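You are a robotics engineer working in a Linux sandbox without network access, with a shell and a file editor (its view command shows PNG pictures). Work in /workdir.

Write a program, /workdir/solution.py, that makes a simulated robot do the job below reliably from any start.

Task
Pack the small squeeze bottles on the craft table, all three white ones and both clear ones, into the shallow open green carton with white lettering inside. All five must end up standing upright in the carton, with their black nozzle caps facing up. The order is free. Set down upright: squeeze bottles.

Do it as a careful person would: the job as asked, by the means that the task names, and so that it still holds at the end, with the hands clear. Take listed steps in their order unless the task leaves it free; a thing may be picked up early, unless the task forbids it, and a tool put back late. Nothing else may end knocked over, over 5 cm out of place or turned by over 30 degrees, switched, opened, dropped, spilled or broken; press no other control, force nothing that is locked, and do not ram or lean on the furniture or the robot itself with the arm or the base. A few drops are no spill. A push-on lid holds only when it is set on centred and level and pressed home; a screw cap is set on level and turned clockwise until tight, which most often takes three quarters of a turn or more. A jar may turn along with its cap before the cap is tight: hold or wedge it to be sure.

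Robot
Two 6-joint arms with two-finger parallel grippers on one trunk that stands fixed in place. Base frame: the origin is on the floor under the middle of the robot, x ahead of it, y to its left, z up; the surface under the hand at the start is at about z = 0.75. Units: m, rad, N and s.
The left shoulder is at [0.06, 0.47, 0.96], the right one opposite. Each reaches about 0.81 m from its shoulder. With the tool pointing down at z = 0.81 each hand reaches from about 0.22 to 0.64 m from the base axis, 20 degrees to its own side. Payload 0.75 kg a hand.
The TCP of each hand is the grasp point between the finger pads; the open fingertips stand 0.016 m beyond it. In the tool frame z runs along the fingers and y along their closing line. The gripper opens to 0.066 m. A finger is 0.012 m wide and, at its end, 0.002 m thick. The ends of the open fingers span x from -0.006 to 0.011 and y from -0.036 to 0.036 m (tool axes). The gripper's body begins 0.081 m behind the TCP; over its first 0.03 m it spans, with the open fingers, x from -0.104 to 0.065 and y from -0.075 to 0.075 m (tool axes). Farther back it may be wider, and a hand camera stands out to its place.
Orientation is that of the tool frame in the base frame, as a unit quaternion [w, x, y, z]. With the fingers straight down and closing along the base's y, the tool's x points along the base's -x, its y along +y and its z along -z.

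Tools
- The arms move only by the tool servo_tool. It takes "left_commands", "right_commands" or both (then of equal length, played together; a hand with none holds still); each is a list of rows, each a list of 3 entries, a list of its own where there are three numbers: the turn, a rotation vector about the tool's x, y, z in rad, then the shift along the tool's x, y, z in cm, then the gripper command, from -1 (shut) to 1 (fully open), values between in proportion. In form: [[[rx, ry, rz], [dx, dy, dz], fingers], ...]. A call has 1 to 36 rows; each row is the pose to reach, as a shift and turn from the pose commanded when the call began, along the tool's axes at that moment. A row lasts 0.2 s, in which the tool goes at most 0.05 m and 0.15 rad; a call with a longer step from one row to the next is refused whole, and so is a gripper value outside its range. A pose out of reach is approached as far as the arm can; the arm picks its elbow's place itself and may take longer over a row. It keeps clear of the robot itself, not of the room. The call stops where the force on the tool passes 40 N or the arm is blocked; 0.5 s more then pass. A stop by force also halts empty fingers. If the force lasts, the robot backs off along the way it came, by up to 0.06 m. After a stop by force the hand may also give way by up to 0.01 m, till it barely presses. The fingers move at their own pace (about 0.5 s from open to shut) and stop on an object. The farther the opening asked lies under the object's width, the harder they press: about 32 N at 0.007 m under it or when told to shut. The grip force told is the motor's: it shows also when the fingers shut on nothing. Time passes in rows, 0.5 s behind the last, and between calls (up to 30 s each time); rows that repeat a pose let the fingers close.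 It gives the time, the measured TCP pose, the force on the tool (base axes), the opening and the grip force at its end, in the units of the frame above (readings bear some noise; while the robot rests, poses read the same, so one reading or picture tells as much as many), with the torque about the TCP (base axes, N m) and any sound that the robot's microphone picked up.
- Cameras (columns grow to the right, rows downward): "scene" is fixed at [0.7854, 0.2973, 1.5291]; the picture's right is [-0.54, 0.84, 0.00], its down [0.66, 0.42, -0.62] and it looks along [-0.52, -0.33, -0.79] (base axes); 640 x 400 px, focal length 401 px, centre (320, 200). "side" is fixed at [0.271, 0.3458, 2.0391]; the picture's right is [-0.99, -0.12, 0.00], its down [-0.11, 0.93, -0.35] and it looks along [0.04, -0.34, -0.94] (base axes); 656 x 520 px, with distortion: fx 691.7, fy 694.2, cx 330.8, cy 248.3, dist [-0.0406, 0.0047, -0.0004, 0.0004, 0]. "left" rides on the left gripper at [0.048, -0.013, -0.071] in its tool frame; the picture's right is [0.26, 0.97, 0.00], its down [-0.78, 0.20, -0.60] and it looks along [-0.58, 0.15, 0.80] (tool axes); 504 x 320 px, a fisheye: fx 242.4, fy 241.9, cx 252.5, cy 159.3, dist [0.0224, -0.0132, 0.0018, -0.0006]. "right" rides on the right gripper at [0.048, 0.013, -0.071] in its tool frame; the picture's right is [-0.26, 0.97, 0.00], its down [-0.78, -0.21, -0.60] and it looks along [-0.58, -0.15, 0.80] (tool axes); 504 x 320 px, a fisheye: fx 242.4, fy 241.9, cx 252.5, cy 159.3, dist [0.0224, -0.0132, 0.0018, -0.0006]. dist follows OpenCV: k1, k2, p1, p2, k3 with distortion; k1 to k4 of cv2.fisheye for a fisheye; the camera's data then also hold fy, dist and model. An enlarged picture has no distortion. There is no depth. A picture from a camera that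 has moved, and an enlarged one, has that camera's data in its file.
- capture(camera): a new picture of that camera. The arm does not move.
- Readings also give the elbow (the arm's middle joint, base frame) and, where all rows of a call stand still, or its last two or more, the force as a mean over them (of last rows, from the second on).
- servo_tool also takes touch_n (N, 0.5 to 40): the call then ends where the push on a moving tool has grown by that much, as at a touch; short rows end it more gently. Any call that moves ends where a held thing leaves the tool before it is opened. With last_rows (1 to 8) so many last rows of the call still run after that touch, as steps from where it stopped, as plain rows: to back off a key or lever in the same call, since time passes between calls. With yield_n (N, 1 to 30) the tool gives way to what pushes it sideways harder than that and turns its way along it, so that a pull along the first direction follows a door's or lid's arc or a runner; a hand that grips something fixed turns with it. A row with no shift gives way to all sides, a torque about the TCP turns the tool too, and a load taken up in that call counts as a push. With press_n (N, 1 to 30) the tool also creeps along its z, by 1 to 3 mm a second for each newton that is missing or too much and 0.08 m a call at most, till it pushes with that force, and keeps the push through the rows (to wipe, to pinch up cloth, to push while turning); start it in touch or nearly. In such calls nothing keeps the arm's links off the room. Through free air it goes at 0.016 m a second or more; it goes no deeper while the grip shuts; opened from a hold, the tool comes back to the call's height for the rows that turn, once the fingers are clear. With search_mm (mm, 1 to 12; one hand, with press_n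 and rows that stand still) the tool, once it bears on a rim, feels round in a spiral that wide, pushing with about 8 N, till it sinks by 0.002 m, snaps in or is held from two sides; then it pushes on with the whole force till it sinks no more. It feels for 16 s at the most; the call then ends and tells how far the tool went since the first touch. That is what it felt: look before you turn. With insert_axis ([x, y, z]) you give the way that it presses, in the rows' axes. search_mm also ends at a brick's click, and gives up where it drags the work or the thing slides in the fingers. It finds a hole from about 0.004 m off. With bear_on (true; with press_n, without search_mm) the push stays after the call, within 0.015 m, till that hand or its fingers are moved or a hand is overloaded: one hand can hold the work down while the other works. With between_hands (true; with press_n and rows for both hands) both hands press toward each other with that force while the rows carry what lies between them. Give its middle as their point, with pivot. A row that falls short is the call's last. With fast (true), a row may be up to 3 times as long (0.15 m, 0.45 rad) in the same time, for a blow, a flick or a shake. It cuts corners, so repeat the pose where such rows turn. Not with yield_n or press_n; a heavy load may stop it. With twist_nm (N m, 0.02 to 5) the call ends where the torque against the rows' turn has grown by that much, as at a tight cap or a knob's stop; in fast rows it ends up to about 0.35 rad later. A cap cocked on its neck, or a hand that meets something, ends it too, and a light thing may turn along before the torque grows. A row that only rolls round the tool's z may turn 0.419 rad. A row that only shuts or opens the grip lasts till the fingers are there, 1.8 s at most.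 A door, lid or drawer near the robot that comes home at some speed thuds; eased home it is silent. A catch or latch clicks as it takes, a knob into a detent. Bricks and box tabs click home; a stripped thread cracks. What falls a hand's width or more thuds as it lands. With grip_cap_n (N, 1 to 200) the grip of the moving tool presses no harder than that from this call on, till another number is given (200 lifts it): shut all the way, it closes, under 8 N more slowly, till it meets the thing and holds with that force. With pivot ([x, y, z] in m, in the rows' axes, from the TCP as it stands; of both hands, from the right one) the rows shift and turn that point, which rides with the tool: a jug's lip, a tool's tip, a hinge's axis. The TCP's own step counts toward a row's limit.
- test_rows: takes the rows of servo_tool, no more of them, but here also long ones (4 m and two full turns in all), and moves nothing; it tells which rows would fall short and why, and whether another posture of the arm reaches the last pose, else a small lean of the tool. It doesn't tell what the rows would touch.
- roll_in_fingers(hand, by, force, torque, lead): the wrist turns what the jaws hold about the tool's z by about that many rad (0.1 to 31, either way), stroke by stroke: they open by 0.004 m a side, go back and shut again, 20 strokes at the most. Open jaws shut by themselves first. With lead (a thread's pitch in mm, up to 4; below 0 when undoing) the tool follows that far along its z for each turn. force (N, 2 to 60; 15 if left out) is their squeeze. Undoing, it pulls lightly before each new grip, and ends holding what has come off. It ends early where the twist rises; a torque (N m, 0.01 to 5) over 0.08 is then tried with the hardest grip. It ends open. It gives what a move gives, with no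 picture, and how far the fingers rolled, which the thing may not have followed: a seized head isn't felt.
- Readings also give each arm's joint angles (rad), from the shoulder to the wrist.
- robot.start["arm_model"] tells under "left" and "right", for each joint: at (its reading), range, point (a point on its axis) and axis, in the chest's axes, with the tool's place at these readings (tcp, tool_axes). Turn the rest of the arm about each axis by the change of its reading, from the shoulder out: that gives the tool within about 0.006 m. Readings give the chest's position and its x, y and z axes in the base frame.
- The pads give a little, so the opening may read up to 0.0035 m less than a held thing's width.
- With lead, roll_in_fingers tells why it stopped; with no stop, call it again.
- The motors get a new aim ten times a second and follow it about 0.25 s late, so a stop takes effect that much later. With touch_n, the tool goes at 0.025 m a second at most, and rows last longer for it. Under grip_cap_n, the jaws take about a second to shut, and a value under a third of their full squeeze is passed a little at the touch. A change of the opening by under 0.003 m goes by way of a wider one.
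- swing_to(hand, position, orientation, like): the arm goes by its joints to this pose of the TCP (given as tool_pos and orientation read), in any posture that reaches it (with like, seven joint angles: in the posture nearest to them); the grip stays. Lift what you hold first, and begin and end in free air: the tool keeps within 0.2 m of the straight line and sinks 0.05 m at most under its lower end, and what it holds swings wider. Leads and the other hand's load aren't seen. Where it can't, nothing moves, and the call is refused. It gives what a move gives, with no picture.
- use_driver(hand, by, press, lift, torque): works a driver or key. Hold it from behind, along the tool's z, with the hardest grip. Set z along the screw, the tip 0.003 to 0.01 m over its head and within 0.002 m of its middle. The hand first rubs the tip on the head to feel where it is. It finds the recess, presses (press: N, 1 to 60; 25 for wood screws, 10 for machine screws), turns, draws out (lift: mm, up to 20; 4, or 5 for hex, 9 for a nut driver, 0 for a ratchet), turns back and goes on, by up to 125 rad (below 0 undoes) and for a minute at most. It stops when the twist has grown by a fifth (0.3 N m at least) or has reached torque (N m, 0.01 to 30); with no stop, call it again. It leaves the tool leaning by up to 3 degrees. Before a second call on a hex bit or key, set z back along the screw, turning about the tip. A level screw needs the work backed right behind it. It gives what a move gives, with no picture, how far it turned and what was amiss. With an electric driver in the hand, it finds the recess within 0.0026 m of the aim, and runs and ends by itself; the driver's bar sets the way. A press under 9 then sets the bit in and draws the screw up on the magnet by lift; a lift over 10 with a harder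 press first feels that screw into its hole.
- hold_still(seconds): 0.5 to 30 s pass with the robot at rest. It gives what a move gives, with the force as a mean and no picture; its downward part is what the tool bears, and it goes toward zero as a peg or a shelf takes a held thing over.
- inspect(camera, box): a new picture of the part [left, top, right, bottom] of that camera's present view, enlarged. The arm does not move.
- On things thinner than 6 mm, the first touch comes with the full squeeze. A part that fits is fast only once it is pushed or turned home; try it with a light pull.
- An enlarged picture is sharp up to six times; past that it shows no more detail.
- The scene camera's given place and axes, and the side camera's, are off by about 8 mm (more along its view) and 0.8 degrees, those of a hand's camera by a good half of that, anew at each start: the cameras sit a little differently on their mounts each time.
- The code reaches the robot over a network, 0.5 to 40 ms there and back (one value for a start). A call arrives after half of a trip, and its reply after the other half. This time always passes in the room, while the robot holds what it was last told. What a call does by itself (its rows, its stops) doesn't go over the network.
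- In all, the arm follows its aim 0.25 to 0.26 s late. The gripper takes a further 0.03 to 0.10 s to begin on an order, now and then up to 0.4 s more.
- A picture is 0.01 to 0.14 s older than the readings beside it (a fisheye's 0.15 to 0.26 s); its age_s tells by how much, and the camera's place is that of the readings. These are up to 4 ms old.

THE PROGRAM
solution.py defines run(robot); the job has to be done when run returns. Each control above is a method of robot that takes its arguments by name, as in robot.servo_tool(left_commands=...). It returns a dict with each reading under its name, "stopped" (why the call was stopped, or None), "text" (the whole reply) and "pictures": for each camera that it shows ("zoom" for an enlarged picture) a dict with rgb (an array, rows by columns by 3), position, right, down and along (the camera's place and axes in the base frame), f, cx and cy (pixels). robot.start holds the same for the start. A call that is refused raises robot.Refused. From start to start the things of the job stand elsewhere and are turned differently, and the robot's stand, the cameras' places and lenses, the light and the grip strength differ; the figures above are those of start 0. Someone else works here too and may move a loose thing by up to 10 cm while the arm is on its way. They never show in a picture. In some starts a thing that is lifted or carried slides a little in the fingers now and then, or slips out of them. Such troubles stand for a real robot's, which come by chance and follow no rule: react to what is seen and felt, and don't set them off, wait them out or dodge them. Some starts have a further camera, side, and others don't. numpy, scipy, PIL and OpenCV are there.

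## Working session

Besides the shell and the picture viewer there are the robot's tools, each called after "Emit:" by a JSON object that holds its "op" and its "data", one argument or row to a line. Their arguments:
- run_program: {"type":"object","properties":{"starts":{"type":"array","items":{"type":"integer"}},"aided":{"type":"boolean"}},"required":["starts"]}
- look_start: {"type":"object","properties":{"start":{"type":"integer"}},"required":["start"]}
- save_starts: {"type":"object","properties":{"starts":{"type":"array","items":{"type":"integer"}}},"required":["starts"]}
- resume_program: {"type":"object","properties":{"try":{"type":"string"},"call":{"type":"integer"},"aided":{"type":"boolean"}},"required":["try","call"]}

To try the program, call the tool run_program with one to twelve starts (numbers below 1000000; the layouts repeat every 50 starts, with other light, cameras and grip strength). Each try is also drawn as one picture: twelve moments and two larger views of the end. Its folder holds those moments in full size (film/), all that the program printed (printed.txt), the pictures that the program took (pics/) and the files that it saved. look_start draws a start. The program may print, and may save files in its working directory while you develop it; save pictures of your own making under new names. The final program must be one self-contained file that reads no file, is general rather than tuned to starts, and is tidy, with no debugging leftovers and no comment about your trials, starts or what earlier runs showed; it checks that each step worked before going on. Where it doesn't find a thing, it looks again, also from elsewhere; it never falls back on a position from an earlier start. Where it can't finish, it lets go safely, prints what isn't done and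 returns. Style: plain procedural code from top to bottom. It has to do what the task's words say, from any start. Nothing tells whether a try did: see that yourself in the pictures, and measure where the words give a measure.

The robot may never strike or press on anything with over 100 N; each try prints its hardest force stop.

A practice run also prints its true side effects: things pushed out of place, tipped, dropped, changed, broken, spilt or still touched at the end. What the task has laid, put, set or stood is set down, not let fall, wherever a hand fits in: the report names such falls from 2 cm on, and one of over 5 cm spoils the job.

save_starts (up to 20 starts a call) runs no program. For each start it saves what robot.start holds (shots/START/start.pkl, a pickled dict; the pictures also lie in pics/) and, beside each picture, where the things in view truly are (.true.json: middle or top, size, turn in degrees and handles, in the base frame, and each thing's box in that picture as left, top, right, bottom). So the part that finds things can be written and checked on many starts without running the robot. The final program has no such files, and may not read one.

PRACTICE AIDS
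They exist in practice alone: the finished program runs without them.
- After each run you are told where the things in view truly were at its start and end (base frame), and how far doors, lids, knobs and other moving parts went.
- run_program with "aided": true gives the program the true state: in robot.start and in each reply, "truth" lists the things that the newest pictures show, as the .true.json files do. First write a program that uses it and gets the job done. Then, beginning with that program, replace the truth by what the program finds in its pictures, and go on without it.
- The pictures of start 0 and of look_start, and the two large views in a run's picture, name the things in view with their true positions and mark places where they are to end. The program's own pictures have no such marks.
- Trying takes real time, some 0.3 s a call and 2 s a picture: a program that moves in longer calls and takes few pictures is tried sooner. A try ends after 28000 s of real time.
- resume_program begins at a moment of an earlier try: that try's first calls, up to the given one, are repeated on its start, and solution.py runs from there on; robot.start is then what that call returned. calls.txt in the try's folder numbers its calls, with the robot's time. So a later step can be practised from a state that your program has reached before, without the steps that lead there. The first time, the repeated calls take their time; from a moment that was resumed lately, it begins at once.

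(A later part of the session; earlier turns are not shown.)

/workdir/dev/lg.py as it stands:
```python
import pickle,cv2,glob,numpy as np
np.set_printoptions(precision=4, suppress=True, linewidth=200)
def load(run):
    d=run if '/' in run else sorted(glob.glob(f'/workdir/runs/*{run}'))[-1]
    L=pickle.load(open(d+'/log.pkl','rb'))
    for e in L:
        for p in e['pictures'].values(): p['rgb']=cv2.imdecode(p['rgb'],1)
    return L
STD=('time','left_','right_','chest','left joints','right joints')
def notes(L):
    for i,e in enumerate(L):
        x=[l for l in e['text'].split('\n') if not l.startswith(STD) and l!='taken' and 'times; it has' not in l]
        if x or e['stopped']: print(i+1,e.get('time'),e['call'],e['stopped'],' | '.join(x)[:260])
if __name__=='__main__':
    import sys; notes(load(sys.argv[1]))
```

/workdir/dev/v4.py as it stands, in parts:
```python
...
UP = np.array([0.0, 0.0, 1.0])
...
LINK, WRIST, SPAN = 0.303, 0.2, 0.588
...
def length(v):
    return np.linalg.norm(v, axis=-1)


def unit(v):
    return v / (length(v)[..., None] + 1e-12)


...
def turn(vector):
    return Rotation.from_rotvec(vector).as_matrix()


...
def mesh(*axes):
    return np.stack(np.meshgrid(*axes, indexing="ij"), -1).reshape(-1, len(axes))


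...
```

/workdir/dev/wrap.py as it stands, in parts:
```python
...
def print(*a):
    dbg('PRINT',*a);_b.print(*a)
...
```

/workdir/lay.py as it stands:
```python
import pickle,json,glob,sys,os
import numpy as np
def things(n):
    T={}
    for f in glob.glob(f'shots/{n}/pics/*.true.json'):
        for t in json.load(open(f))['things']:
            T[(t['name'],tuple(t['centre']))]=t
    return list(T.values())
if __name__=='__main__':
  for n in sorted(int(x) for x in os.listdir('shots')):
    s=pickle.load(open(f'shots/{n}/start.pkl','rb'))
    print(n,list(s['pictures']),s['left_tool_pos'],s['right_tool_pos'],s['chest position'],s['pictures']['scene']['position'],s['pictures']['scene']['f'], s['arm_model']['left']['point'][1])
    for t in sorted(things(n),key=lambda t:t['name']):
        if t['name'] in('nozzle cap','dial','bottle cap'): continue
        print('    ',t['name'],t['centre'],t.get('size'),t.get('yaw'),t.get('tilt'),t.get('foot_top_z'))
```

View /workdir/runs/012_start209/film.png

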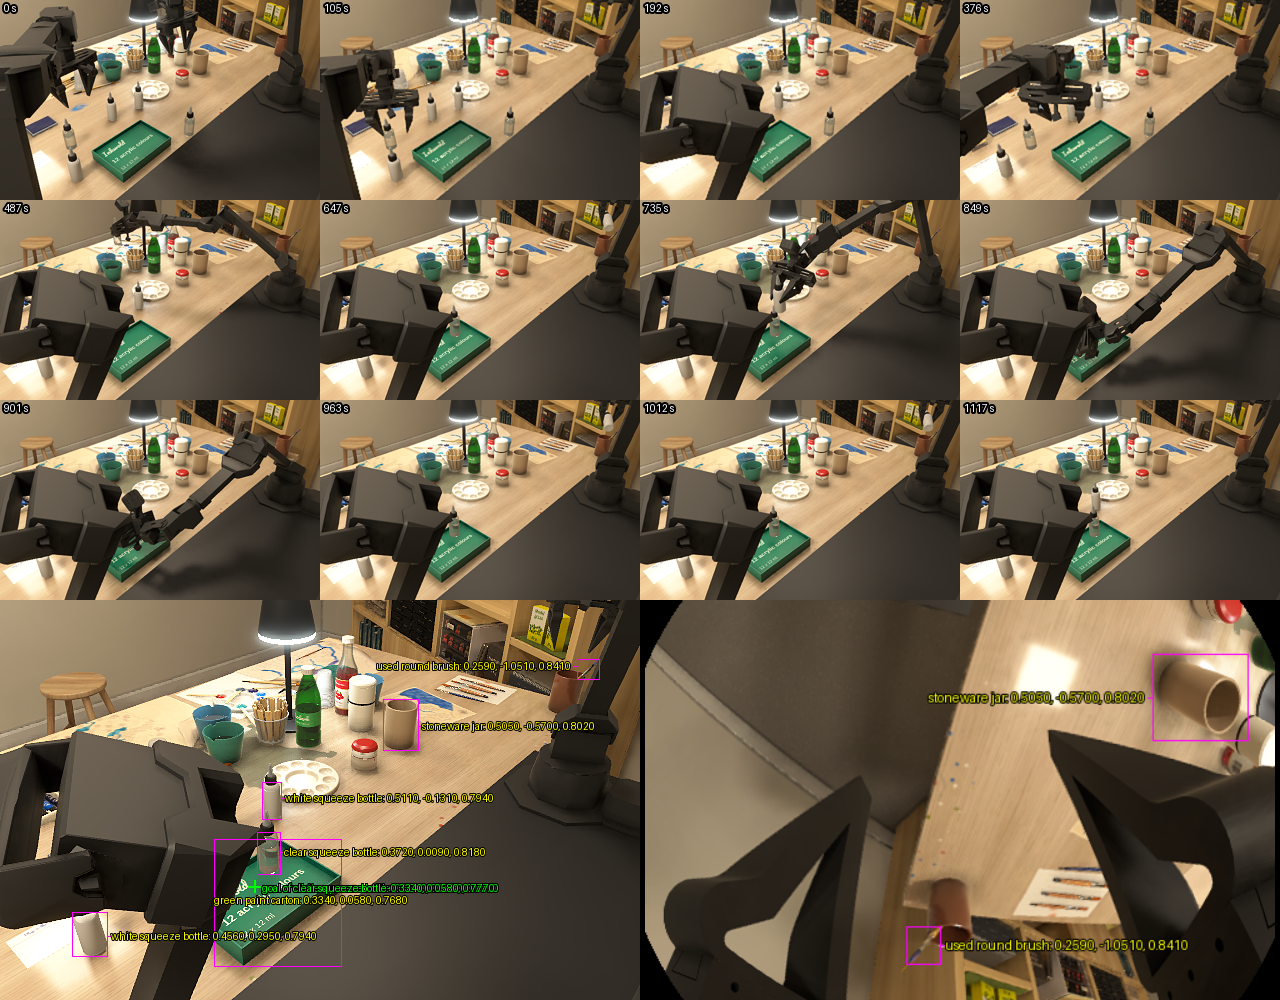

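```bash
cd /workdir; ls shots | tr '\n' ' '; python3 - <<'E'
import glob,json,numpy as np,os
np.set_printoptions(precision=2,suppress=True)
seen=set()
for f in sorted(glob.glob('shots/*/pics/000_scene.json')+glob.glob('runs/*/pics/000_scene.json')):
    c=json.load(open(f));k=tuple(np.round(c['position'],3))
    if k in seen: continue
    seen.add(k)
    s=f.replace('scene','side')
    print(f.split('/')[1],np.array(c['position']),np.array(c['along']),round(c['f']), ' side',np.array(json.load(open(s))['position']) if os.path.exists(s) else None)
E
grep -n "spil" -r runs/012_start209/*.txt | head
```

```text
0 1 10 11 12 13 14 15 16 17 18 19 2 3 4 5 6 7 8 9 002_start0 [0.79 0.3  1.53] [-0.52 -0.33 -0.79] 401  side [0.27 0.35 2.04]
003_start16 [ 0.75 -0.51  1.34] [-0.57  0.61 -0.55] 550  side [0.39 0.12 1.77]
003_start8 [ 0.67 -0.47  1.5 ] [-0.41  0.59 -0.69] 550  side [-0.06  0.15  2.02]
006_start1 [ 0.82 -0.36  1.55] [-0.49  0.41 -0.77] 526  side [0.08 0.06 1.73]
006_start2 [0.67 0.34 1.56] [-0.42 -0.36 -0.83] 395  side [-0.04  0.12  2.02]
006_start3 [0.69 0.25 1.56] [-0.48 -0.3  -0.83] 414  side [0.04 0.09 2.04]
006_start4 [0.91 0.   1.55] [-0.61 -0.05 -0.79] 407  side [-0.11  0.04  2.01]
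006_start5 [ 0.49 -0.45  1.56] [-0.22  0.57 -0.79] 479  side [ 0.13 -0.1   2.07]
006_start6 [ 0.57 -0.37  1.55] [-0.38  0.46 -0.8 ] 460  side [-0.01 -0.05  1.67]
007_start10 [ 0.62 -0.31  1.59] [-0.46  0.4  -0.79] 550  side [ 0.01 -0.    1.73]
007_start11 [ 0.57 -0.35  1.56] [-0.29  0.46 -0.84] 483  side [0.65 0.35 1.98]
007_start12 [ 0.37 -0.99  1.63] [-0.06  0.78 -0.63] 550  side [ 0.63 -0.1   2.05]
007_start13 [ 1.01 -0.52  1.62] [-0.62  0.47 -0.63] 550  side [-0.    0.21  2.03]
007_start14 [1.02 0.02 1.34] [-0.83  0.1  -0.55] 550  side [0.04 0.1  2.09]
007_start15 [ 1.06 -0.31  1.66] [-0.68  0.32 -0.66] 550  side [0.12 0.18 1.71]
007_start7 [0.65 0.4  1.59] [-0.36 -0.47 -0.81] 449  side [0.07 0.02 1.72]
007_start9 [ 1.1  -0.36  1.62] [-0.69  0.33 -0.64] 550  side [0.14 0.03 1.72]
008_start50 [ 0.66 -0.62  1.43] [-0.4   0.66 -0.63] 550  side [ 0.15 -0.09  1.74]
008_start51 [ 0.67 -1.01  1.42] [-0.31  0.8  -0.51] 550  side [ 0.43 -0.47  1.86]
008_start54 [ 0.85 -0.85  1.61] [-0.42  0.67 -0.61] 550  side [ 0.45 -0.03  1.76]
008_start58 [ 0.94 -0.79  1.51] [-0.5   0.69 -0.51] 550  side [-0.11  0.16  2.01]
008_start62 [0.98 0.51 1.7 ] [-0.54 -0.46 -0.71] 550  side [0.03 0.04 2.04]
008_start66 [0.65 0.4  1.62] [-0.41 -0.39 -0.82] 422  side [-0.03 -0.03  2.07]
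009_start100 [0.86 0.54 1.8 ] [-0.45 -0.44 -0.78] 550  side [ 0.07 -0.14  1.71]
009_start101 [ 0.87 -0.53  1.37] [-0.59  0.58 -0.57] 550  side [ 0.13 -0.05  1.74]
009_start104 [0.6  0.42 1.58] [-0.29 -0.51 -0.81] 445  side [0.65 0.05 2.07]
009_start108 [0.36 0.74 1.34] [ 0.01 -0.84 -0.53] 550  side [0.47 0.14 1.74]
009_start112 [ 0.87 -0.06  1.53] [-0.62  0.03 -0.78] 450  side [ 0.19 -0.03  1.73]
009_start117 [ 0.84 -0.21  1.54] [-0.57  0.31 -0.76] 522  side [ 0.2  -0.19  2.05]
009_start118 [ 0.86 -0.42  1.33] [-0.66  0.54 -0.53] 550  side [0.1  0.03 2.07]
009_start119 [-0.34 -0.59  1.65] [ 0.59  0.5  -0.64] 550  side [0.14 0.16 2.03]
010_start150 [0.95 0.24 1.89] [-0.5  -0.22 -0.84] 550  side [0.24 0.41 2.01]
010_start152 [0.66 0.78 1.72] [-0.27 -0.64 -0.71] 550  side [0.39 0.08 1.72]
010_start153 [0.93 0.08 1.39] [-0.75 -0.1  -0.66] 449  side [0.03 0.16 2.03]
010_start155 [ 1.01 -0.07  1.41] [-0.76  0.12 -0.64] 512  side [0.58 0.02 2.08]
010_start156 [ 0.41 -0.64  1.32] [-0.2   0.81 -0.56] 477  side [0.38 0.1  2.08]
010_start157 [ 0.51 -1.03  1.48] [-0.2   0.85 -0.48] 550  side [ 0.14 -0.34  1.92]
012_start200 [0.88 0.2  1.51] [-0.58 -0.29 -0.76] 409  side [0.25 0.02 1.76]
012_start201 [ 0.63 -0.58  1.5 ] [-0.35  0.62 -0.7 ] 550  side [0.08 0.07 1.72]
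012_start202 [0.69 0.55 1.4 ] [-0.43 -0.61 -0.66] 461  side [0.38 0.13 1.71]
012_start206 [0.65 0.48 1.49] [-0.45 -0.48 -0.76] 444  side [ 0.66 -0.08  2.01]
012_start209 [-0.19  0.5   1.4 ] [ 0.54 -0.63 -0.56] 550  side [ 0.14 -0.37  1.99]
012_start211 [0.79 0.25 1.55] [-0.52 -0.24 -0.82] 406  side [0.18 0.19 2.04]
012_start213 [ 0.87 -0.25  1.4 ] [-0.68  0.32 -0.65] 536  side [-0.02  0.    2.03]
012_start215 [ 0.8  -0.21  1.45] [-0.66  0.33 -0.68] 550  side [0.35 0.08 1.73]
17 [ 0.93 -0.34  1.35] [-0.69  0.47 -0.55] 550  side [0.67 0.11 1.7 ]
18 [ 0.65 -0.41  1.53] [-0.41  0.5  -0.76] 550  side [0.13 0.07 1.72]
19 [0.83 0.43 1.83] [-0.45 -0.37 -0.81] 550  side [0.19 0.15 1.68]
```

Emit:
{"op": "save_starts", "data": {
  "starts": [500,501,502,503,504,505,506,507,508,509,510,511,512,513,514,515,516,517,518,519]
}}

```text
shots/500: start.pkl, pics/000_scene.true.json, pics/000_right.true.json, pics/000_left.true.json, pics/000_side.true.json
shots/501: start.pkl, pics/000_scene.true.json, pics/000_right.true.json, pics/000_left.true.json, pics/000_side.true.json
shots/502: start.pkl, pics/000_scene.true.json, pics/000_right.true.json, pics/000_left.true.json, pics/000_side.true.json
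shots/503: start.pkl, pics/000_scene.true.json, pics/000_right.true.json, pics/000_left.true.json, pics/000_side.true.json
shots/504: start.pkl, pics/000_scene.true.json, pics/000_right.true.json, pics/000_left.true.json, pics/000_side.true.json
shots/505: start.pkl, pics/000_scene.true.json, pics/000_right.true.json, pics/000_left.true.json, pics/000_side.true.json
shots/506: start.pkl, pics/000_scene.true.json, pics/000_right.true.json, pics/000_left.true.json, pics/000_side.true.json
shots/507: start.pkl, pics/000_scene.true.json, pics/000_right.true.json, pics/000_left.true.json, pics/000_side.true.json
shots/508: start.pkl, pics/000_scene.true.json, pics/000_right.true.json, pics/000_left.true.json, pics/000_side.true.json
shots/509: start.pkl, pics/000_scene.true.json, pics/000_right.true.json, pics/000_left.true.json, pics/000_side.true.json
shots/510: start.pkl, pics/000_scene.true.json, pics/000_right.true.json, pics/000_left.true.json, pics/000_side.true.json
shots/511: start.pkl, pics/000_scene.true.json, pics/000_right.true.json, pics/000_left.true.json, pics/000_side.true.json
shots/512: start.pkl, pics/000_scene.true.json, pics/000_right.true.json, pics/000_left.true.json, pics/000_side.true.json
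shots/513: start.pkl, pics/000_scene.true.json, pics/000_right.true.json, pics/000_left.true.json, pics/000_side.true.json
shots/514: start.pkl, pics/000_scene.true.json, pics/000_right.true.json, pics/000_left.true.json, pics/000_side.true.json
shots/515: start.pkl, pics/000_scene.true.json, pics/000_right.true.json, pics/000_left.true.json, pics/000_side.true.json
shots/516: start.pkl, pics/000_scene.true.json, pics/000_right.true.json, pics/000_left.true.json, pics/000_side.true.json
shots/517: start.pkl, pics/000_scene.true.json, pics/000_right.true.json, pics/000_left.true.json, pics/000_side.true.json
shots/518: start.pkl, pics/000_scene.true.json, pics/000_right.true.json, pics/000_left.true.json, pics/000_side.true.json
shots/519: start.pkl, pics/000_scene.true.json, pics/000_right.true.json, pics/000_left.true.json, pics/000_side.true.json
```

```bash
cd /workdir; cat t31.py; python3 - <<'E'
import sys;sys.path.insert(0,'dev')
from lg import *
L=load('010_start157');print(L[0]['pictures'].keys())
for h in ('left','right'):
    m=L[0]['arm_model'][h];print({k:np.array(v) for k,v in m.items()})
L=load('012_start209')
for i in (3,4,5,6): print(i,L[i]['call'],{k:L[i][k] for k in L[i] if 'elbow' in k or 'tool_pos' in k or 'joint' in k})
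E
```

```text
import sys,pickle,time;sys.path.insert(0,'dev')
import numpy as np;np.set_printoptions(precision=4,suppress=True,linewidth=200)
import v4
from v4 import *
from lay import things
log=[]
v4.dbg=lambda *a:log.append(a)
for n in map(int,sys.argv[1:]):
    class R:
        start=pickle.load(open(f'shots/{n}/start.pkl','rb'));Refused=KeyError
        def test_rows(**k): return dict(text='')
    t0=time.time();set_up(R);T=things(n)
    cam=dict(develop(R.start['pictures']['scene']),range=2,lean=0.01);t1=time.time()
    c,sc=find_carton(cam);t2=time.time()
    t=[t for t in T if 'carton' in t['name']][0];true=np.r_[t['centre'][:2],np.radians(t['yaw'])]
    F=find_bottles(cam,c);t3=time.time()
    B=[(np.r_[t['centre'][:2],TABLE],UP) for t in T if 'squeeze' in t['name']]
    out=[];log.clear()
    while True:
        t4=time.time();s=plan_packing(R,true,B)
        if s is None: break
        out.append('%s%d(%.1fs)'%(s['hand'][0],round(np.degrees(s['put'][5])),time.time()-t4))
        B=[b for b in B if b is not s['bottle']]+[s['goal']]
    print(n,'%.1f %.1f %.1f'%(t1-t0,t2-t1,t3-t2),(1000*(c-true)[:2]).round(),'%.2f'%sc,[round(float(f[1]),2) for f in F[:7]],'cost %.1f'%log[0][1],' '.join(out),sum(map(packed,B)))
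dict_keys(['scene', 'right', 'left', 'side'])
{'at': array([0.7156, 0.1585, 0.    , 1.442 , 0.0005, 1.5546, 0.7138]), 'range': array([[-3.0543,  3.0543],
       [-1.8151,  1.2217],
       [ 0.    ,  0.    ],
       [ 0.0349,  3.1067],
       [-3.0543,  3.0543],
       [-1.8326,  2.1991],
       [-3.0543,  3.0543]]), 'point': array([[ 0.06  ,  0.47  , -0.048 ],
       [ 0.06  ,  0.47  ,  0.    ],
       [ 0.06  ,  0.47  ,  0.    ],
       [ 0.1401,  0.4004,  0.2868],
       [ 0.291 ,  0.2692,  0.2809],
       [ 0.3664,  0.2036,  0.278 ],
       [ 0.3653,  0.2045,  0.1732]]), 'axis': array([[ 0.    ,  0.    , -1.    ],
       [ 0.6561,  0.7547,  0.    ],
       [ 0.    ,  0.    ,  0.    ],
       [ 0.6561,  0.7547,  0.    ],
       [-0.7543,  0.6558,  0.0296],
       [ 0.6561,  0.7547, -0.0005],
       [ 0.0104, -0.0084,  0.9999]]), 'slides': array([False, False, False, False, False, False, False]), 'tcp': array([0.3644, 0.2053, 0.0782]), 'tool_axes': array([[-1.    ,  0.0009,  0.0096],
       [ 0.001 ,  1.    ,  0.0083],
       [-0.0096,  0.0084, -0.9999]])}
{'at': array([-0.6735,  0.406 ,  0.    ,  1.379 , -0.0005,  1.3748, -0.6734]), 'range': array([[-3.0543,  3.0543],
       [-1.8151,  1.2217],
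       [ 0.    ,  0.    ],
       [ 0.0349,  3.1067],
       [-3.0543,  3.0543],
       [-1.8326,  2.1991],
       [-3.0543,  3.0543]]), 'point': array([[ 0.06  , -0.47  , -0.0481],
       [ 0.06  , -0.47  ,  0.    ],
       [ 0.06  , -0.47  ,  0.    ],
       [ 0.1954, -0.578 ,  0.2521],
       [ 0.3481, -0.6999,  0.2096],
       [ 0.4245, -0.7609,  0.1884],
       [ 0.423 , -0.7597,  0.0836]]), 'axis': array([[ 0.    ,  0.    ,  1.    ],
       [ 0.6237,  0.7816,  0.    ],
       [ 0.    ,  0.    ,  0.    ],
       [ 0.6237,  0.7816,  0.    ],
       [ 0.7638, -0.6095, -0.2125],
       [ 0.6237,  0.7817, -0.0005],
       [-0.0145,  0.0109, -0.9998]]), 'slides': array([False, False, False, False, False, False, False]), 'tcp': array([ 0.4217, -0.7587, -0.0114]), 'tool_axes': array([[-0.9999,  0.0008,  0.0137],
       [ 0.0009,  0.9999,  0.0109],
       [-0.0137,  0.0109, -0.9998]])}
3 servo_tool {'left_tool_pos': [0.1715, 0.6671, 1.0552], 'left_joint angles': [-1.072, -0.428, 0.0, 2.007, 0.017, 1.578, -0.023], 'left_elbow': [0.0285, 0.4089, 1.2591], 'right_tool_pos': [0.2938, -0.4694, 1.0581], 'right_joint angles': [-0.003, -0.408, 0.0, 1.983, 0.007, 1.576, -0.007], 'right_elbow': [-0.0039, -0.4695, 1.2589], "right joints allow a turn about the tool's z of": [2.967, -2.967]}
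4 servo_tool {'left_tool_pos': [0.1717, 0.6675, 1.0556], 'left_joint angles': [-1.07, -0.428, 0.0, 2.005, 0.016, 1.578, -0.021], 'left_elbow': [0.0285, 0.4089, 1.2591], 'right_tool_pos': [0.1732, -0.6668, 1.0557], 'right_joint angles': [-1.063, -0.424, 0.0, 2.004, 0.016, 1.583, -0.023], 'right_elbow': [0.0286, -0.4099, 1.2555], "right joints allow a turn about the tool's z of": [2.967, -2.967]}
5 capture {}
6 capture {}
```

```bash
cd /workdir; tail -22 runs/010_start157/solution.py | cut -c1-160; python3 - <<'E'
import glob,pickle,numpy as np
np.set_printoptions(precision=2,suppress=True)
for n in range(500,520):
    s=pickle.load(open(f'shots/{n}/start.pkl','rb'));c=s['pictures']['scene']
    print(n,np.array(c['position']),np.array(c['along']),round(c['f']),list(s['pictures']),np.array(s['left_tool_pos']),np.array(s['right_tool_pos']))
E
python3 t31.py $(seq 500 509) > o0.txt & python3 t31.py $(seq 510 519) > o1.txt; wait; cat o0.txt o1.txt
```

```text
    dbg('PRINT',*a);_b.print(*a)
class _P:
    def __init__(s,r): s._r=r;s.start=r.start;s.Refused=r.Refused;s.truth=r.start.get('truth')
    def __getattr__(s,n):
        def f(**k):
            r=getattr(s._r,n)(**k)
            _NOW[0]=r.get('time',_NOW[0])
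            if r.get('truth') is not None: s.truth=r['truth']
            e=dict(r);e['call']=n;e['args']={a:(b[-1] if a.endswith('commands') else b) for a,b in k.items()}
            e['pictures']={c:{a:(b if a!='rgb' else cv2.imencode('.png',b)[1]) for a,b in p.items()} for c,p in r.get('pictures',{}).items()}
            _LOG.append(e)
            if r.get('stopped'): dbg('STOPPED',r['stopped'])
            return r
        return f
_run=run
def run(robot):
    e=dict(robot.start);e['call']='start';e['args']={};e['pictures']={c:{a:(b if a!='rgb' else cv2.imencode('.png',b)[1]) for a,b in p.items()} for c,p in e['pi
    try: _run(_P(robot))
    except Exception:
        dbg(_tb.format_exc());_b.print(_tb.format_exc()[-600:])
    finally:
        _pk.dump(_LOG,open('log.pkl','wb'));open('dbg.txt','w').write('\n'.join(_TXT)+'\n')
500 [-0.1  -0.36  1.56] [ 0.49  0.41 -0.77] 489 ['scene', 'right', 'left', 'side'] [0.34 0.11 1.04] [ 0.37 -0.2   1.02]
501 [ 0.65 -0.53  1.53] [-0.37  0.57 -0.73] 550 ['scene', 'right', 'left', 'side'] [0.27 0.1  1.07] [ 0.32 -0.16  1.05]
502 [ 0.81 -0.75  1.58] [-0.44  0.66 -0.61] 550 ['scene', 'right', 'left', 'side'] [0.27 0.11 1.07] [ 0.34 -0.11  1.05]
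503 [-0.16  0.48  1.33] [ 0.56 -0.65 -0.51] 550 ['scene', 'right', 'left', 'side'] [0.33 0.13 1.01] [ 0.38 -0.17  0.98]
504 [ 0.79 -0.98  1.4 ] [-0.51  0.73 -0.46] 546 ['scene', 'right', 'left', 'side'] [0.34 0.08 0.99] [ 0.29 -0.75  1.07]
505 [ 0.59 -0.57  1.41] [-0.34  0.69 -0.63] 543 ['scene', 'right', 'left', 'side'] [0.4  0.22 0.99] [ 0.28 -0.07  1.05]
506 [0.41 0.73 1.33] [-0.14 -0.82 -0.56] 470 ['scene', 'right', 'left', 'side'] [0.32 0.15 1.02] [ 0.33 -0.12  1.02]
507 [ 0.5  -0.63  1.33] [-0.32  0.77 -0.55] 550 ['scene', 'right', 'left', 'side'] [0.38 0.17 0.99] [ 0.28 -0.07  1.08]
508 [ 0.58 -0.74  1.78] [-0.22  0.65 -0.73] 550 ['scene', 'right', 'left', 'side'] [0.33 0.13 0.99] [ 0.27 -0.12  1.08]
509 [ 0.57 -0.56  1.35] [-0.39  0.7  -0.6 ] 550 ['scene', 'right', 'left', 'side'] [0.33 0.13 1.02] [ 0.33 -0.14  1.02]
510 [-0.24  0.36  1.55] [ 0.58 -0.35 -0.73] 550 ['scene', 'right', 'left', 'side'] [0.38 0.35 0.99] [0.35 0.01 0.95]
511 [ 0.71 -0.41  1.44] [-0.47  0.54 -0.7 ] 533 ['scene', 'right', 'left', 'side'] [0.33 0.12 1.04] [ 0.33 -0.14  1.06]
512 [0.85 0.03 1.54] [-0.59 -0.1  -0.8 ] 430 ['scene', 'right', 'left', 'side'] [0.28 0.07 1.08] [ 0.36 -0.31  1.06]
513 [ 0.49 -0.58  1.35] [-0.25  0.77 -0.58] 521 ['scene', 'right', 'left', 'side'] [0.36 0.21 1.02] [ 0.35 -0.05  1.02]
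514 [1.01 0.08 1.36] [-0.82  0.01 -0.57] 550 ['scene', 'right', 'left', 'side'] [0.39 0.3  0.99] [ 0.35 -0.07  1.  ]
515 [ 0.76 -0.33  1.41] [-0.6   0.47 -0.65] 550 ['scene', 'right', 'left', 'side'] [0.39 0.29 1.  ] [ 0.28 -0.06  1.06]
516 [ 0.17 -0.81  1.66] [ 0.09  0.75 -0.65] 550 ['scene', 'right', 'left', 'side'] [0.38 0.18 0.98] [ 0.35 -0.69  1.04]
517 [ 1.   -0.63  1.59] [-0.56  0.59 -0.58] 550 ['scene', 'right', 'left', 'side'] [0.41 0.32 1.06] [ 0.35 -0.06  1.01]
518 [0.95 0.2  1.38] [-0.75 -0.19 -0.64] 494 ['scene', 'right', 'left', 'side'] [0.38 0.18 1.02] [ 0.35 -0.07  1.  ]
519 [-0.15 -0.51  1.33] [ 0.6   0.61 -0.52] 550 ['scene', 'right', 'left', 'side'] [0.35 0.08 1.01] [ 0.37 -0.19  1.02]
500 0.1 0.3 0.7 [-13.  -3.] 0.76 [0.88, 0.85, 0.79, 0.79, 0.78, 0.45, 0.42] cost 14.0 l36(2.0s) l20(0.6s) r45(0.3s) r45(0.1s) r36(0.0s) 5
501 0.1 0.3 0.6 [-11.  17.] 0.83 [0.89, 0.86, 0.83, 0.75, 0.74, 0.37, 0.33] cost 23.8 l65(1.6s) l45(0.4s) r55(0.2s) l36(0.1s) r36(0.0s) 5
502 0.1 0.3 0.8 [-13.   7.] 0.87 [0.92, 0.87, 0.85, 0.85, 0.78, 0.36, 0.34] cost 7.1 r36(2.6s) r20(1.1s) l36(0.5s) r10(0.3s) l28(0.0s) 5
503 0.1 0.3 0.8 [12. -0.] 0.83 [0.93, 0.88, 0.83, 0.82, 0.81, 0.48, 0.47] cost 8.4 r36(2.5s) l36(0.9s) r28(0.4s) r10(0.2s) l28(0.1s) 5
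504 0.1 0.3 0.6 [17. 27.] 0.82 [0.9, 0.9, 0.89, 0.77, 0.7, 0.42, 0.41] cost 17.6 r55(2.0s) r36(0.4s) l36(0.2s) r36(0.1s) l36(0.0s) 5
505 0.1 0.3 0.7 [-19.   6.] 0.94 [0.92, 0.87, 0.86, 0.86, 0.85, 0.39, 0.38] cost 11.9 r45(2.1s) l36(0.7s) r36(0.4s) l28(0.2s) l20(0.1s) 5
506 0.1 0.4 0.7 [3. 8.] 0.92 [0.92, 0.9, 0.9, 0.89, 0.88, 0.44, 0.43] cost 5.5 l28(2.6s) l10(1.0s) r36(0.5s) r20(0.2s) l20(0.1s) 5
507 0.1 0.3 0.7 [-5.  5.] 0.93 [0.93, 0.88, 0.86, 0.84, 0.83, 0.35, 0.34] cost 6.0 l28(2.8s) l10(1.2s) l0(0.5s) r36(0.3s) r28(0.1s) 5
508 0.1 0.3 0.7 [-2.  6.] 0.75 [0.86, 0.83, 0.82, 0.79, 0.77, 0.45, 0.44] cost 13.7 l45(1.8s) l36(0.4s) l36(0.2s) l28(0.1s) r45(0.1s) 5
509 0.1 0.2 0.6 [ -3. -28.] 0.93 [0.91, 0.88, 0.86, 0.85, 0.84, 0.35, 0.28] cost 3.8 r20(3.5s) l10(1.6s) l10(0.8s) r36(0.4s) r10(0.2s) 5
510 0.1 0.2 0.7 [-3.  7.] 0.62 [0.83, 0.82, 0.79, 0.78, 0.74, 0.45, 0.41] cost 6.4 l10(3.1s) l10(1.4s) l28(1.0s) l0(0.4s) r36(0.0s) 5
511 0.1 0.2 0.5 [10. -4.] 0.82 [0.93, 0.89, 0.86, 0.85, 0.84] cost 9.1 l36(2.4s) r36(0.6s) l20(0.4s) l20(0.1s) r36(0.0s) 5
512 0.1 0.3 0.5 [ 6. 13.] 0.92 [0.88, 0.86, 0.84, 0.8, 0.72] cost 8.8 r36(2.4s) r20(0.9s) r20(0.6s) l36(0.2s) l36(0.1s) 5
513 0.1 0.3 0.7 [-9. -1.] 0.80 [0.87, 0.85, 0.82, 0.74, 0.72, 0.37, 0.36] cost 9.8 r45(2.2s) l36(0.8s) r28(0.3s) l28(0.2s) l20(0.1s) 5
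514 0.1 0.3 0.3 [2. 8.] 0.95 [0.89, 0.88, 0.81, 0.69, 0.66] cost 4.5 l28(2.9s) l10(0.9s) l0(0.4s) l0(0.2s) r28(0.0s) 5
515 0.1 0.3 0.5 [-2.  9.] 0.95 [0.89, 0.89, 0.88, 0.84, 0.71, 0.32, 0.29] cost 7.4 l28(2.7s) l10(1.0s) r36(0.4s) r36(0.1s) l0(0.1s) 5
516 0.1 0.3 0.7 [7. 8.] 0.85 [0.87, 0.81, 0.79, 0.78, 0.71, 0.48, 0.41] cost 9.0 l45(2.6s) l20(1.1s) l10(0.5s) r28(0.3s) r36(0.1s) 5
517 0.1 0.3 0.5 [ 6. 31.] 0.91 [0.92, 0.88, 0.86, 0.85, 0.85, 0.32, 0.32] cost 14.2 l45(2.0s) l36(0.5s) r45(0.2s) r36(0.1s) l28(0.0s) 5
518 0.1 0.3 0.4 [15. -0.] 0.95 [0.92, 0.89, 0.88, 0.84, 0.81] cost 4.7 l28(2.6s) l10(0.9s) l10(0.4s) l20(0.1s) r36(0.0s) 5
519 0.1 0.3 0.7 [21.  6.] 0.78 [0.93, 0.88, 0.88, 0.83, 0.82, 0.33, 0.32] cost 9.9 l36(2.2s) r36(0.7s) l28(0.2s) r36(0.1s) r20(0.1s) 5
```

```bash
cd /workdir; ls -la solution.py dev; diff <(head -1143 runs/010_start157/solution.py) dev/v4.py | head -5; grep -n '"side"' runs/010_start157/solution.py; grep -c "carton side" runs/010_start157/dbg.txt; python3 - <<'E'
import cv2,numpy as np
ims=[cv2.imread(f'shots/{n}/pics/000_scene.png') for n in (500,503,510,519,516,506)]
cv2.imwrite('m.png',np.vstack([np.hstack(ims[i:i+2]) for i in (0,2,4)]))
E
```

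```text
-rw-r--r-- 1 agent agent 56846 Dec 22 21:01 solution.py

dev:
total 212
drwxr-xr-x 2 agent agent  4096 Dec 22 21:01 .
drwxr-xr-x 7 agent agent  4096 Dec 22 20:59 ..
-rw-r--r-- 1 agent agent  1470 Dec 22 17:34 base.py
-rw-r--r-- 1 agent agent   499 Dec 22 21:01 drop.py
-rw-r--r-- 1 agent agent  1532 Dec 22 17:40 geo.py
-rw-r--r-- 1 agent agent   815 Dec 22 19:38 ih.py
-rw-r--r-- 1 agent agent   724 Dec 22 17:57 lg.py
-rw-r--r-- 1 agent agent  1450 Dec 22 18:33 mkset.py
-rw-r--r-- 1 agent agent   734 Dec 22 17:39 mont.py
-rw-r--r-- 1 agent agent  1465 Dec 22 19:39 replay.py
-rw-r--r-- 1 agent agent 11467 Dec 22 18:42 see.py
-rw-r--r-- 1 agent agent  1058 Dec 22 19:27 sumry.py
-rw-r--r-- 1 agent agent 19744 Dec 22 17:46 v1.py
-rw-r--r-- 1 agent agent 23214 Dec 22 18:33 v2.py
-rw-r--r-- 1 agent agent 46874 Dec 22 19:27 v3.py
-rw-r--r-- 1 agent agent 54888 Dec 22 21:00 v4.py
-rw-r--r-- 1 agent agent  3889 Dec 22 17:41 vis.py
-rw-r--r-- 1 agent agent  1459 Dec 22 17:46 wrap.py
30c30
< RAISING, TURNING = np.radians([-55, -45, 45, 55, 65]), np.radians([-105, -90, -75, 75, 90, 105])
---
> RAISING, TURNING = np.radians([-55, -45, 45, 55, 65]), np.radians([75, 90, 105])
32a33,34
858:    for name in ("scene", "side"):
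9
```

View /workdir/m.png

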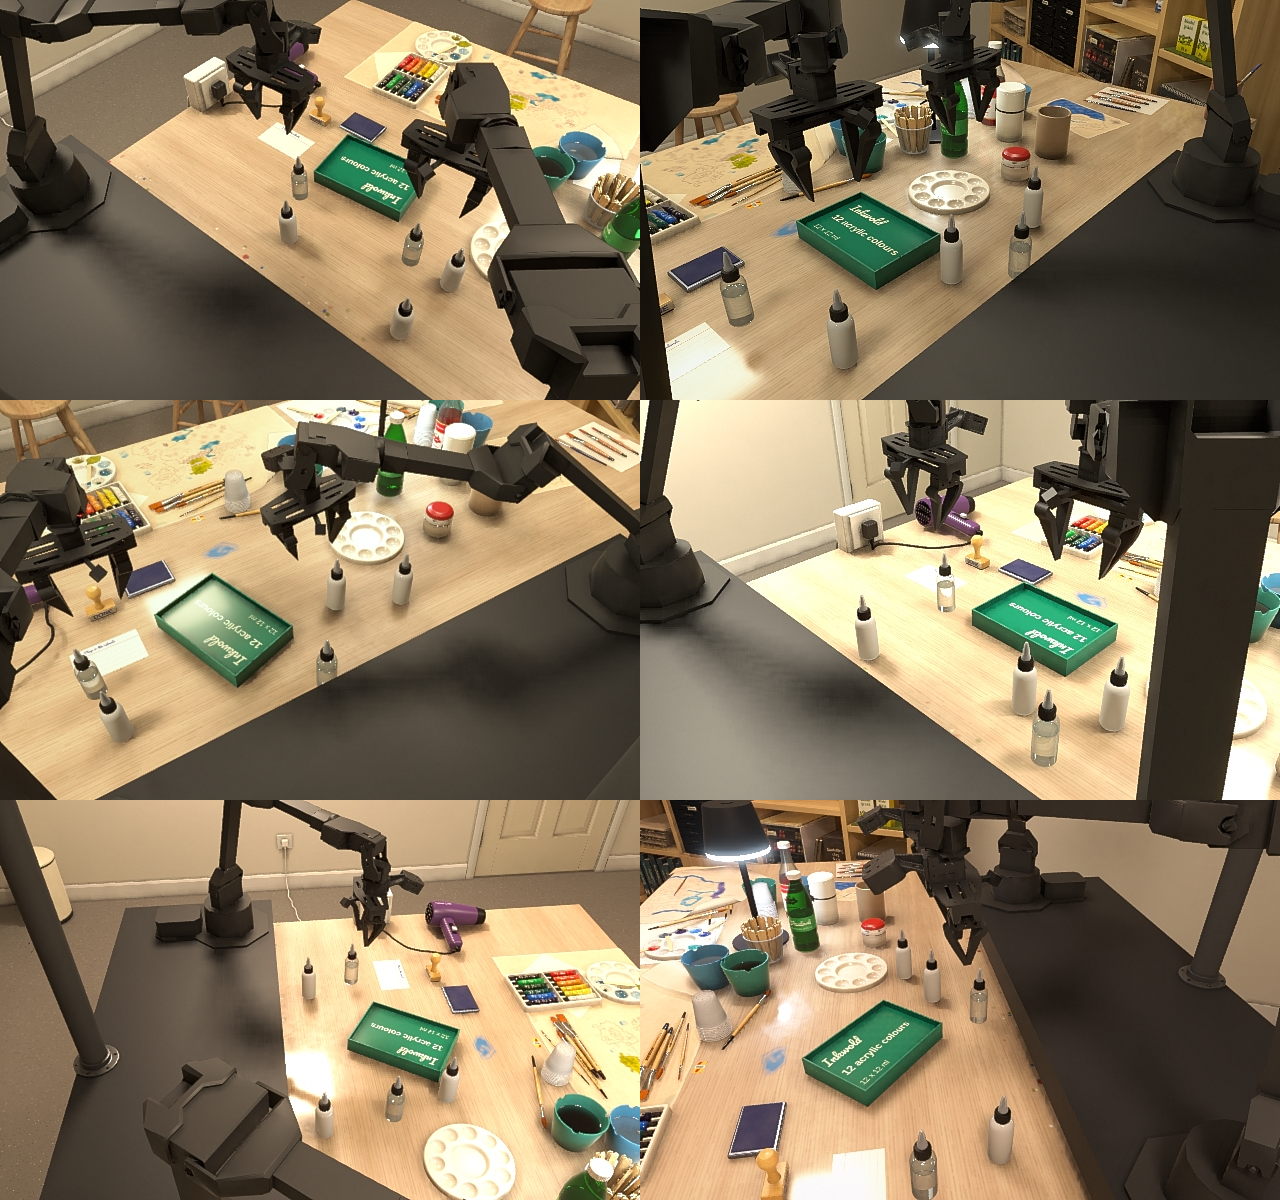

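```bash
cd /workdir; cat > t32.py <<'E'
import sys,glob,json,itertools;sys.path.insert(0,'dev')
import numpy as np;np.set_printoptions(precision=2,suppress=True,linewidth=200)
from v4 import *
cams={}
for f in sorted(glob.glob('shots/*/pics/000_scene.json')+glob.glob('runs/*/pics/000_scene.json')):
    c=json.load(open(f));s=json.load(open(f.replace('scene','side')))
    cams.setdefault(tuple(np.round(c['position'],3)),(f.split('/')[1],np.array(c['position']),np.array(s['position'])))
P=mesh(np.linspace(0.2,0.56,7),np.linspace(-0.33,0.33,12),[0.76,0.85])
def hidden(sh,swing,r,eye):
    tcp=sh+turn(swing*np.sign(sh[1])*UP)@[r,0,0.1];w=tcp+WRIST*UP-sh
    slope=np.arccos(length(w)/(2*LINK));out=unit(w)
    elbow=sh+LINK*(out*np.cos(slope)+np.cross(out,unit(np.cross(UP,w)))*np.sin(slope))
    J=[sh,elbow,sh+w,tcp]
    pts=np.concatenate([np.linspace(a,b,8) for a,b in zip(J,J[1:])])
    rays=unit(P-eye);d=pts-eye
    gap=length(np.cross(rays[:,None],d));front=(rays@d.T)>0
    return ((gap<0.075)&front).any(1).mean()
C=list(itertools.product((1.05,0.5,1.6,2.1),(0.23,0.32,0.4)))
for name,a,b in cams.values():
    for sh in (np.array([0.06,0.47,0.96]),np.array([0.06,-0.47,0.96])):
        A=np.array([hidden(sh,*c,a) for c in C]);B=np.array([hidden(sh,*c,b) for c in C])
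        if A[0]>0.01 or B[0]>0.01: print(name,a,sh[1],'scene',A,'side %.2f %.2f'%(B[0],B[(A+0.3*B).argmin()]),C[(A+0.3*B).argmin()])
print(len(cams),C)
E
python3 t32.py; grep -h " align " runs/0{08,09,10,12}_*/dbg.txt | awk '{for(i=1;i<=NF;i++) if($i=="offset") print $(i-1)}' | sort -n | awk '{a[NR]=$1} END{for(i=1;i<=NR;i+=int(NR/25)) printf "%.2f ",a[i]; print NR}'
python3 - <<'E'
import sys;sys.path.insert(0,'dev');sys.path.insert(0,'.')
from lay import things
import numpy as np
C=np.array([[t['centre'] for t in things(n) if 'carton' in t['name']][0] for n in range(20)]);print('carton',C.min(0),C.max(0))
B=np.array([t['centre'] for n in range(20) for t in things(n) if 'squeeze' in t['name']]);print('bottles',B.min(0),B.max(0))
from lg import *
L=load('012_start209')
for i in range(250,258): print(i+1,L[i]['call'],L[i].get('right_tool_pos'),L[i].get('right_wrist_force'),L[i]['stopped'],[l for l in L[i]['text'].split('\n') if 'sound' in l.lower()])
E
ls runs/012_start209/film
```

```text
009_start119 [-0.34 -0.59  1.65] -0.47 scene [0.38 0.15 0.   0.33 0.16 0.06 0.35 0.15 0.   0.27 0.17 0.  ] side 0.00 0.00 (1.05, 0.4)
012_start209 [-0.19  0.5   1.4 ] 0.47 scene [0.47 0.11 0.   0.47 0.11 0.02 0.35 0.11 0.   0.26 0.11 0.  ] side 0.00 0.00 (1.05, 0.4)
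500 [-0.1  -0.36  1.56] -0.47 scene [0.03 0.   0.   0.   0.   0.   0.08 0.   0.   0.05 0.   0.  ] side 0.00 0.00 (1.05, 0.32)
503 [-0.16  0.48  1.33] 0.47 scene [0.44 0.1  0.   0.47 0.11 0.02 0.32 0.1  0.   0.24 0.11 0.  ] side 0.00 0.00 (1.05, 0.4)
510 [-0.24  0.36  1.55] 0.47 scene [0.05 0.   0.   0.   0.   0.   0.06 0.   0.   0.03 0.   0.  ] side 0.00 0.00 (1.05, 0.32)
516 [ 0.17 -0.81  1.66] -0.47 scene [0.04 0.04 0.04 0.34 0.38 0.34 0.   0.   0.   0.   0.   0.  ] side 0.00 0.00 (1.6, 0.23)
519 [-0.15 -0.51  1.33] -0.47 scene [0.67 0.19 0.04 0.78 0.19 0.08 0.48 0.19 0.03 0.35 0.23 0.06] side 0.00 0.00 (1.6, 0.4)
68 [(1.05, 0.23), (1.05, 0.32), (1.05, 0.4), (0.5, 0.23), (0.5, 0.32), (0.5, 0.4), (1.6, 0.23), (1.6, 0.32), (1.6, 0.4), (2.1, 0.23), (2.1, 0.32), (2.1, 0.4)]
0.10 0.17 0.20 0.22 0.25 0.26 0.27 0.28 0.29 0.30 0.30 0.32 0.32 0.34 0.34 0.36 0.38 0.43 0.47 0.60 0.63 0.65 0.65 0.69 0.70 0.72 0.74 0.78 165
carton [ 0.332 -0.069  0.768] [0.592 0.165 0.768]
bottles [ 0.223 -0.334  0.794] [0.635 0.41  0.794]
251 capture None None None []
252 servo_tool [0.7822, -0.2749, 0.9701] [4.0, 0.8, 5.5] None []
253 capture None None None []
254 servo_tool [0.7831, -0.2746, 0.8819] [-15.0, -6.9, 14.1] None []
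255 servo_tool [0.7853, -0.2746, 0.8812] [1.8, 1.1, 12.5] None []
256 servo_tool [0.782, -0.2759, 0.8805] [14.1, 4.3, 9.0] None []
257 servo_tool [0.7746, -0.2739, 0.964] [0.5, 0.9, -8.5] None []
258 servo_tool [0.2921, -0.469, 1.057] [12.4, 1.6, 3.8] None []
00_0s.png
01_105s.png
02_192s.png
03_376s.png
04_487s.png
05_647s.png
06_735s.png
07_849s.png
08_901s.png
09_963s.png
10_1012s.png
11_1117s.png
```

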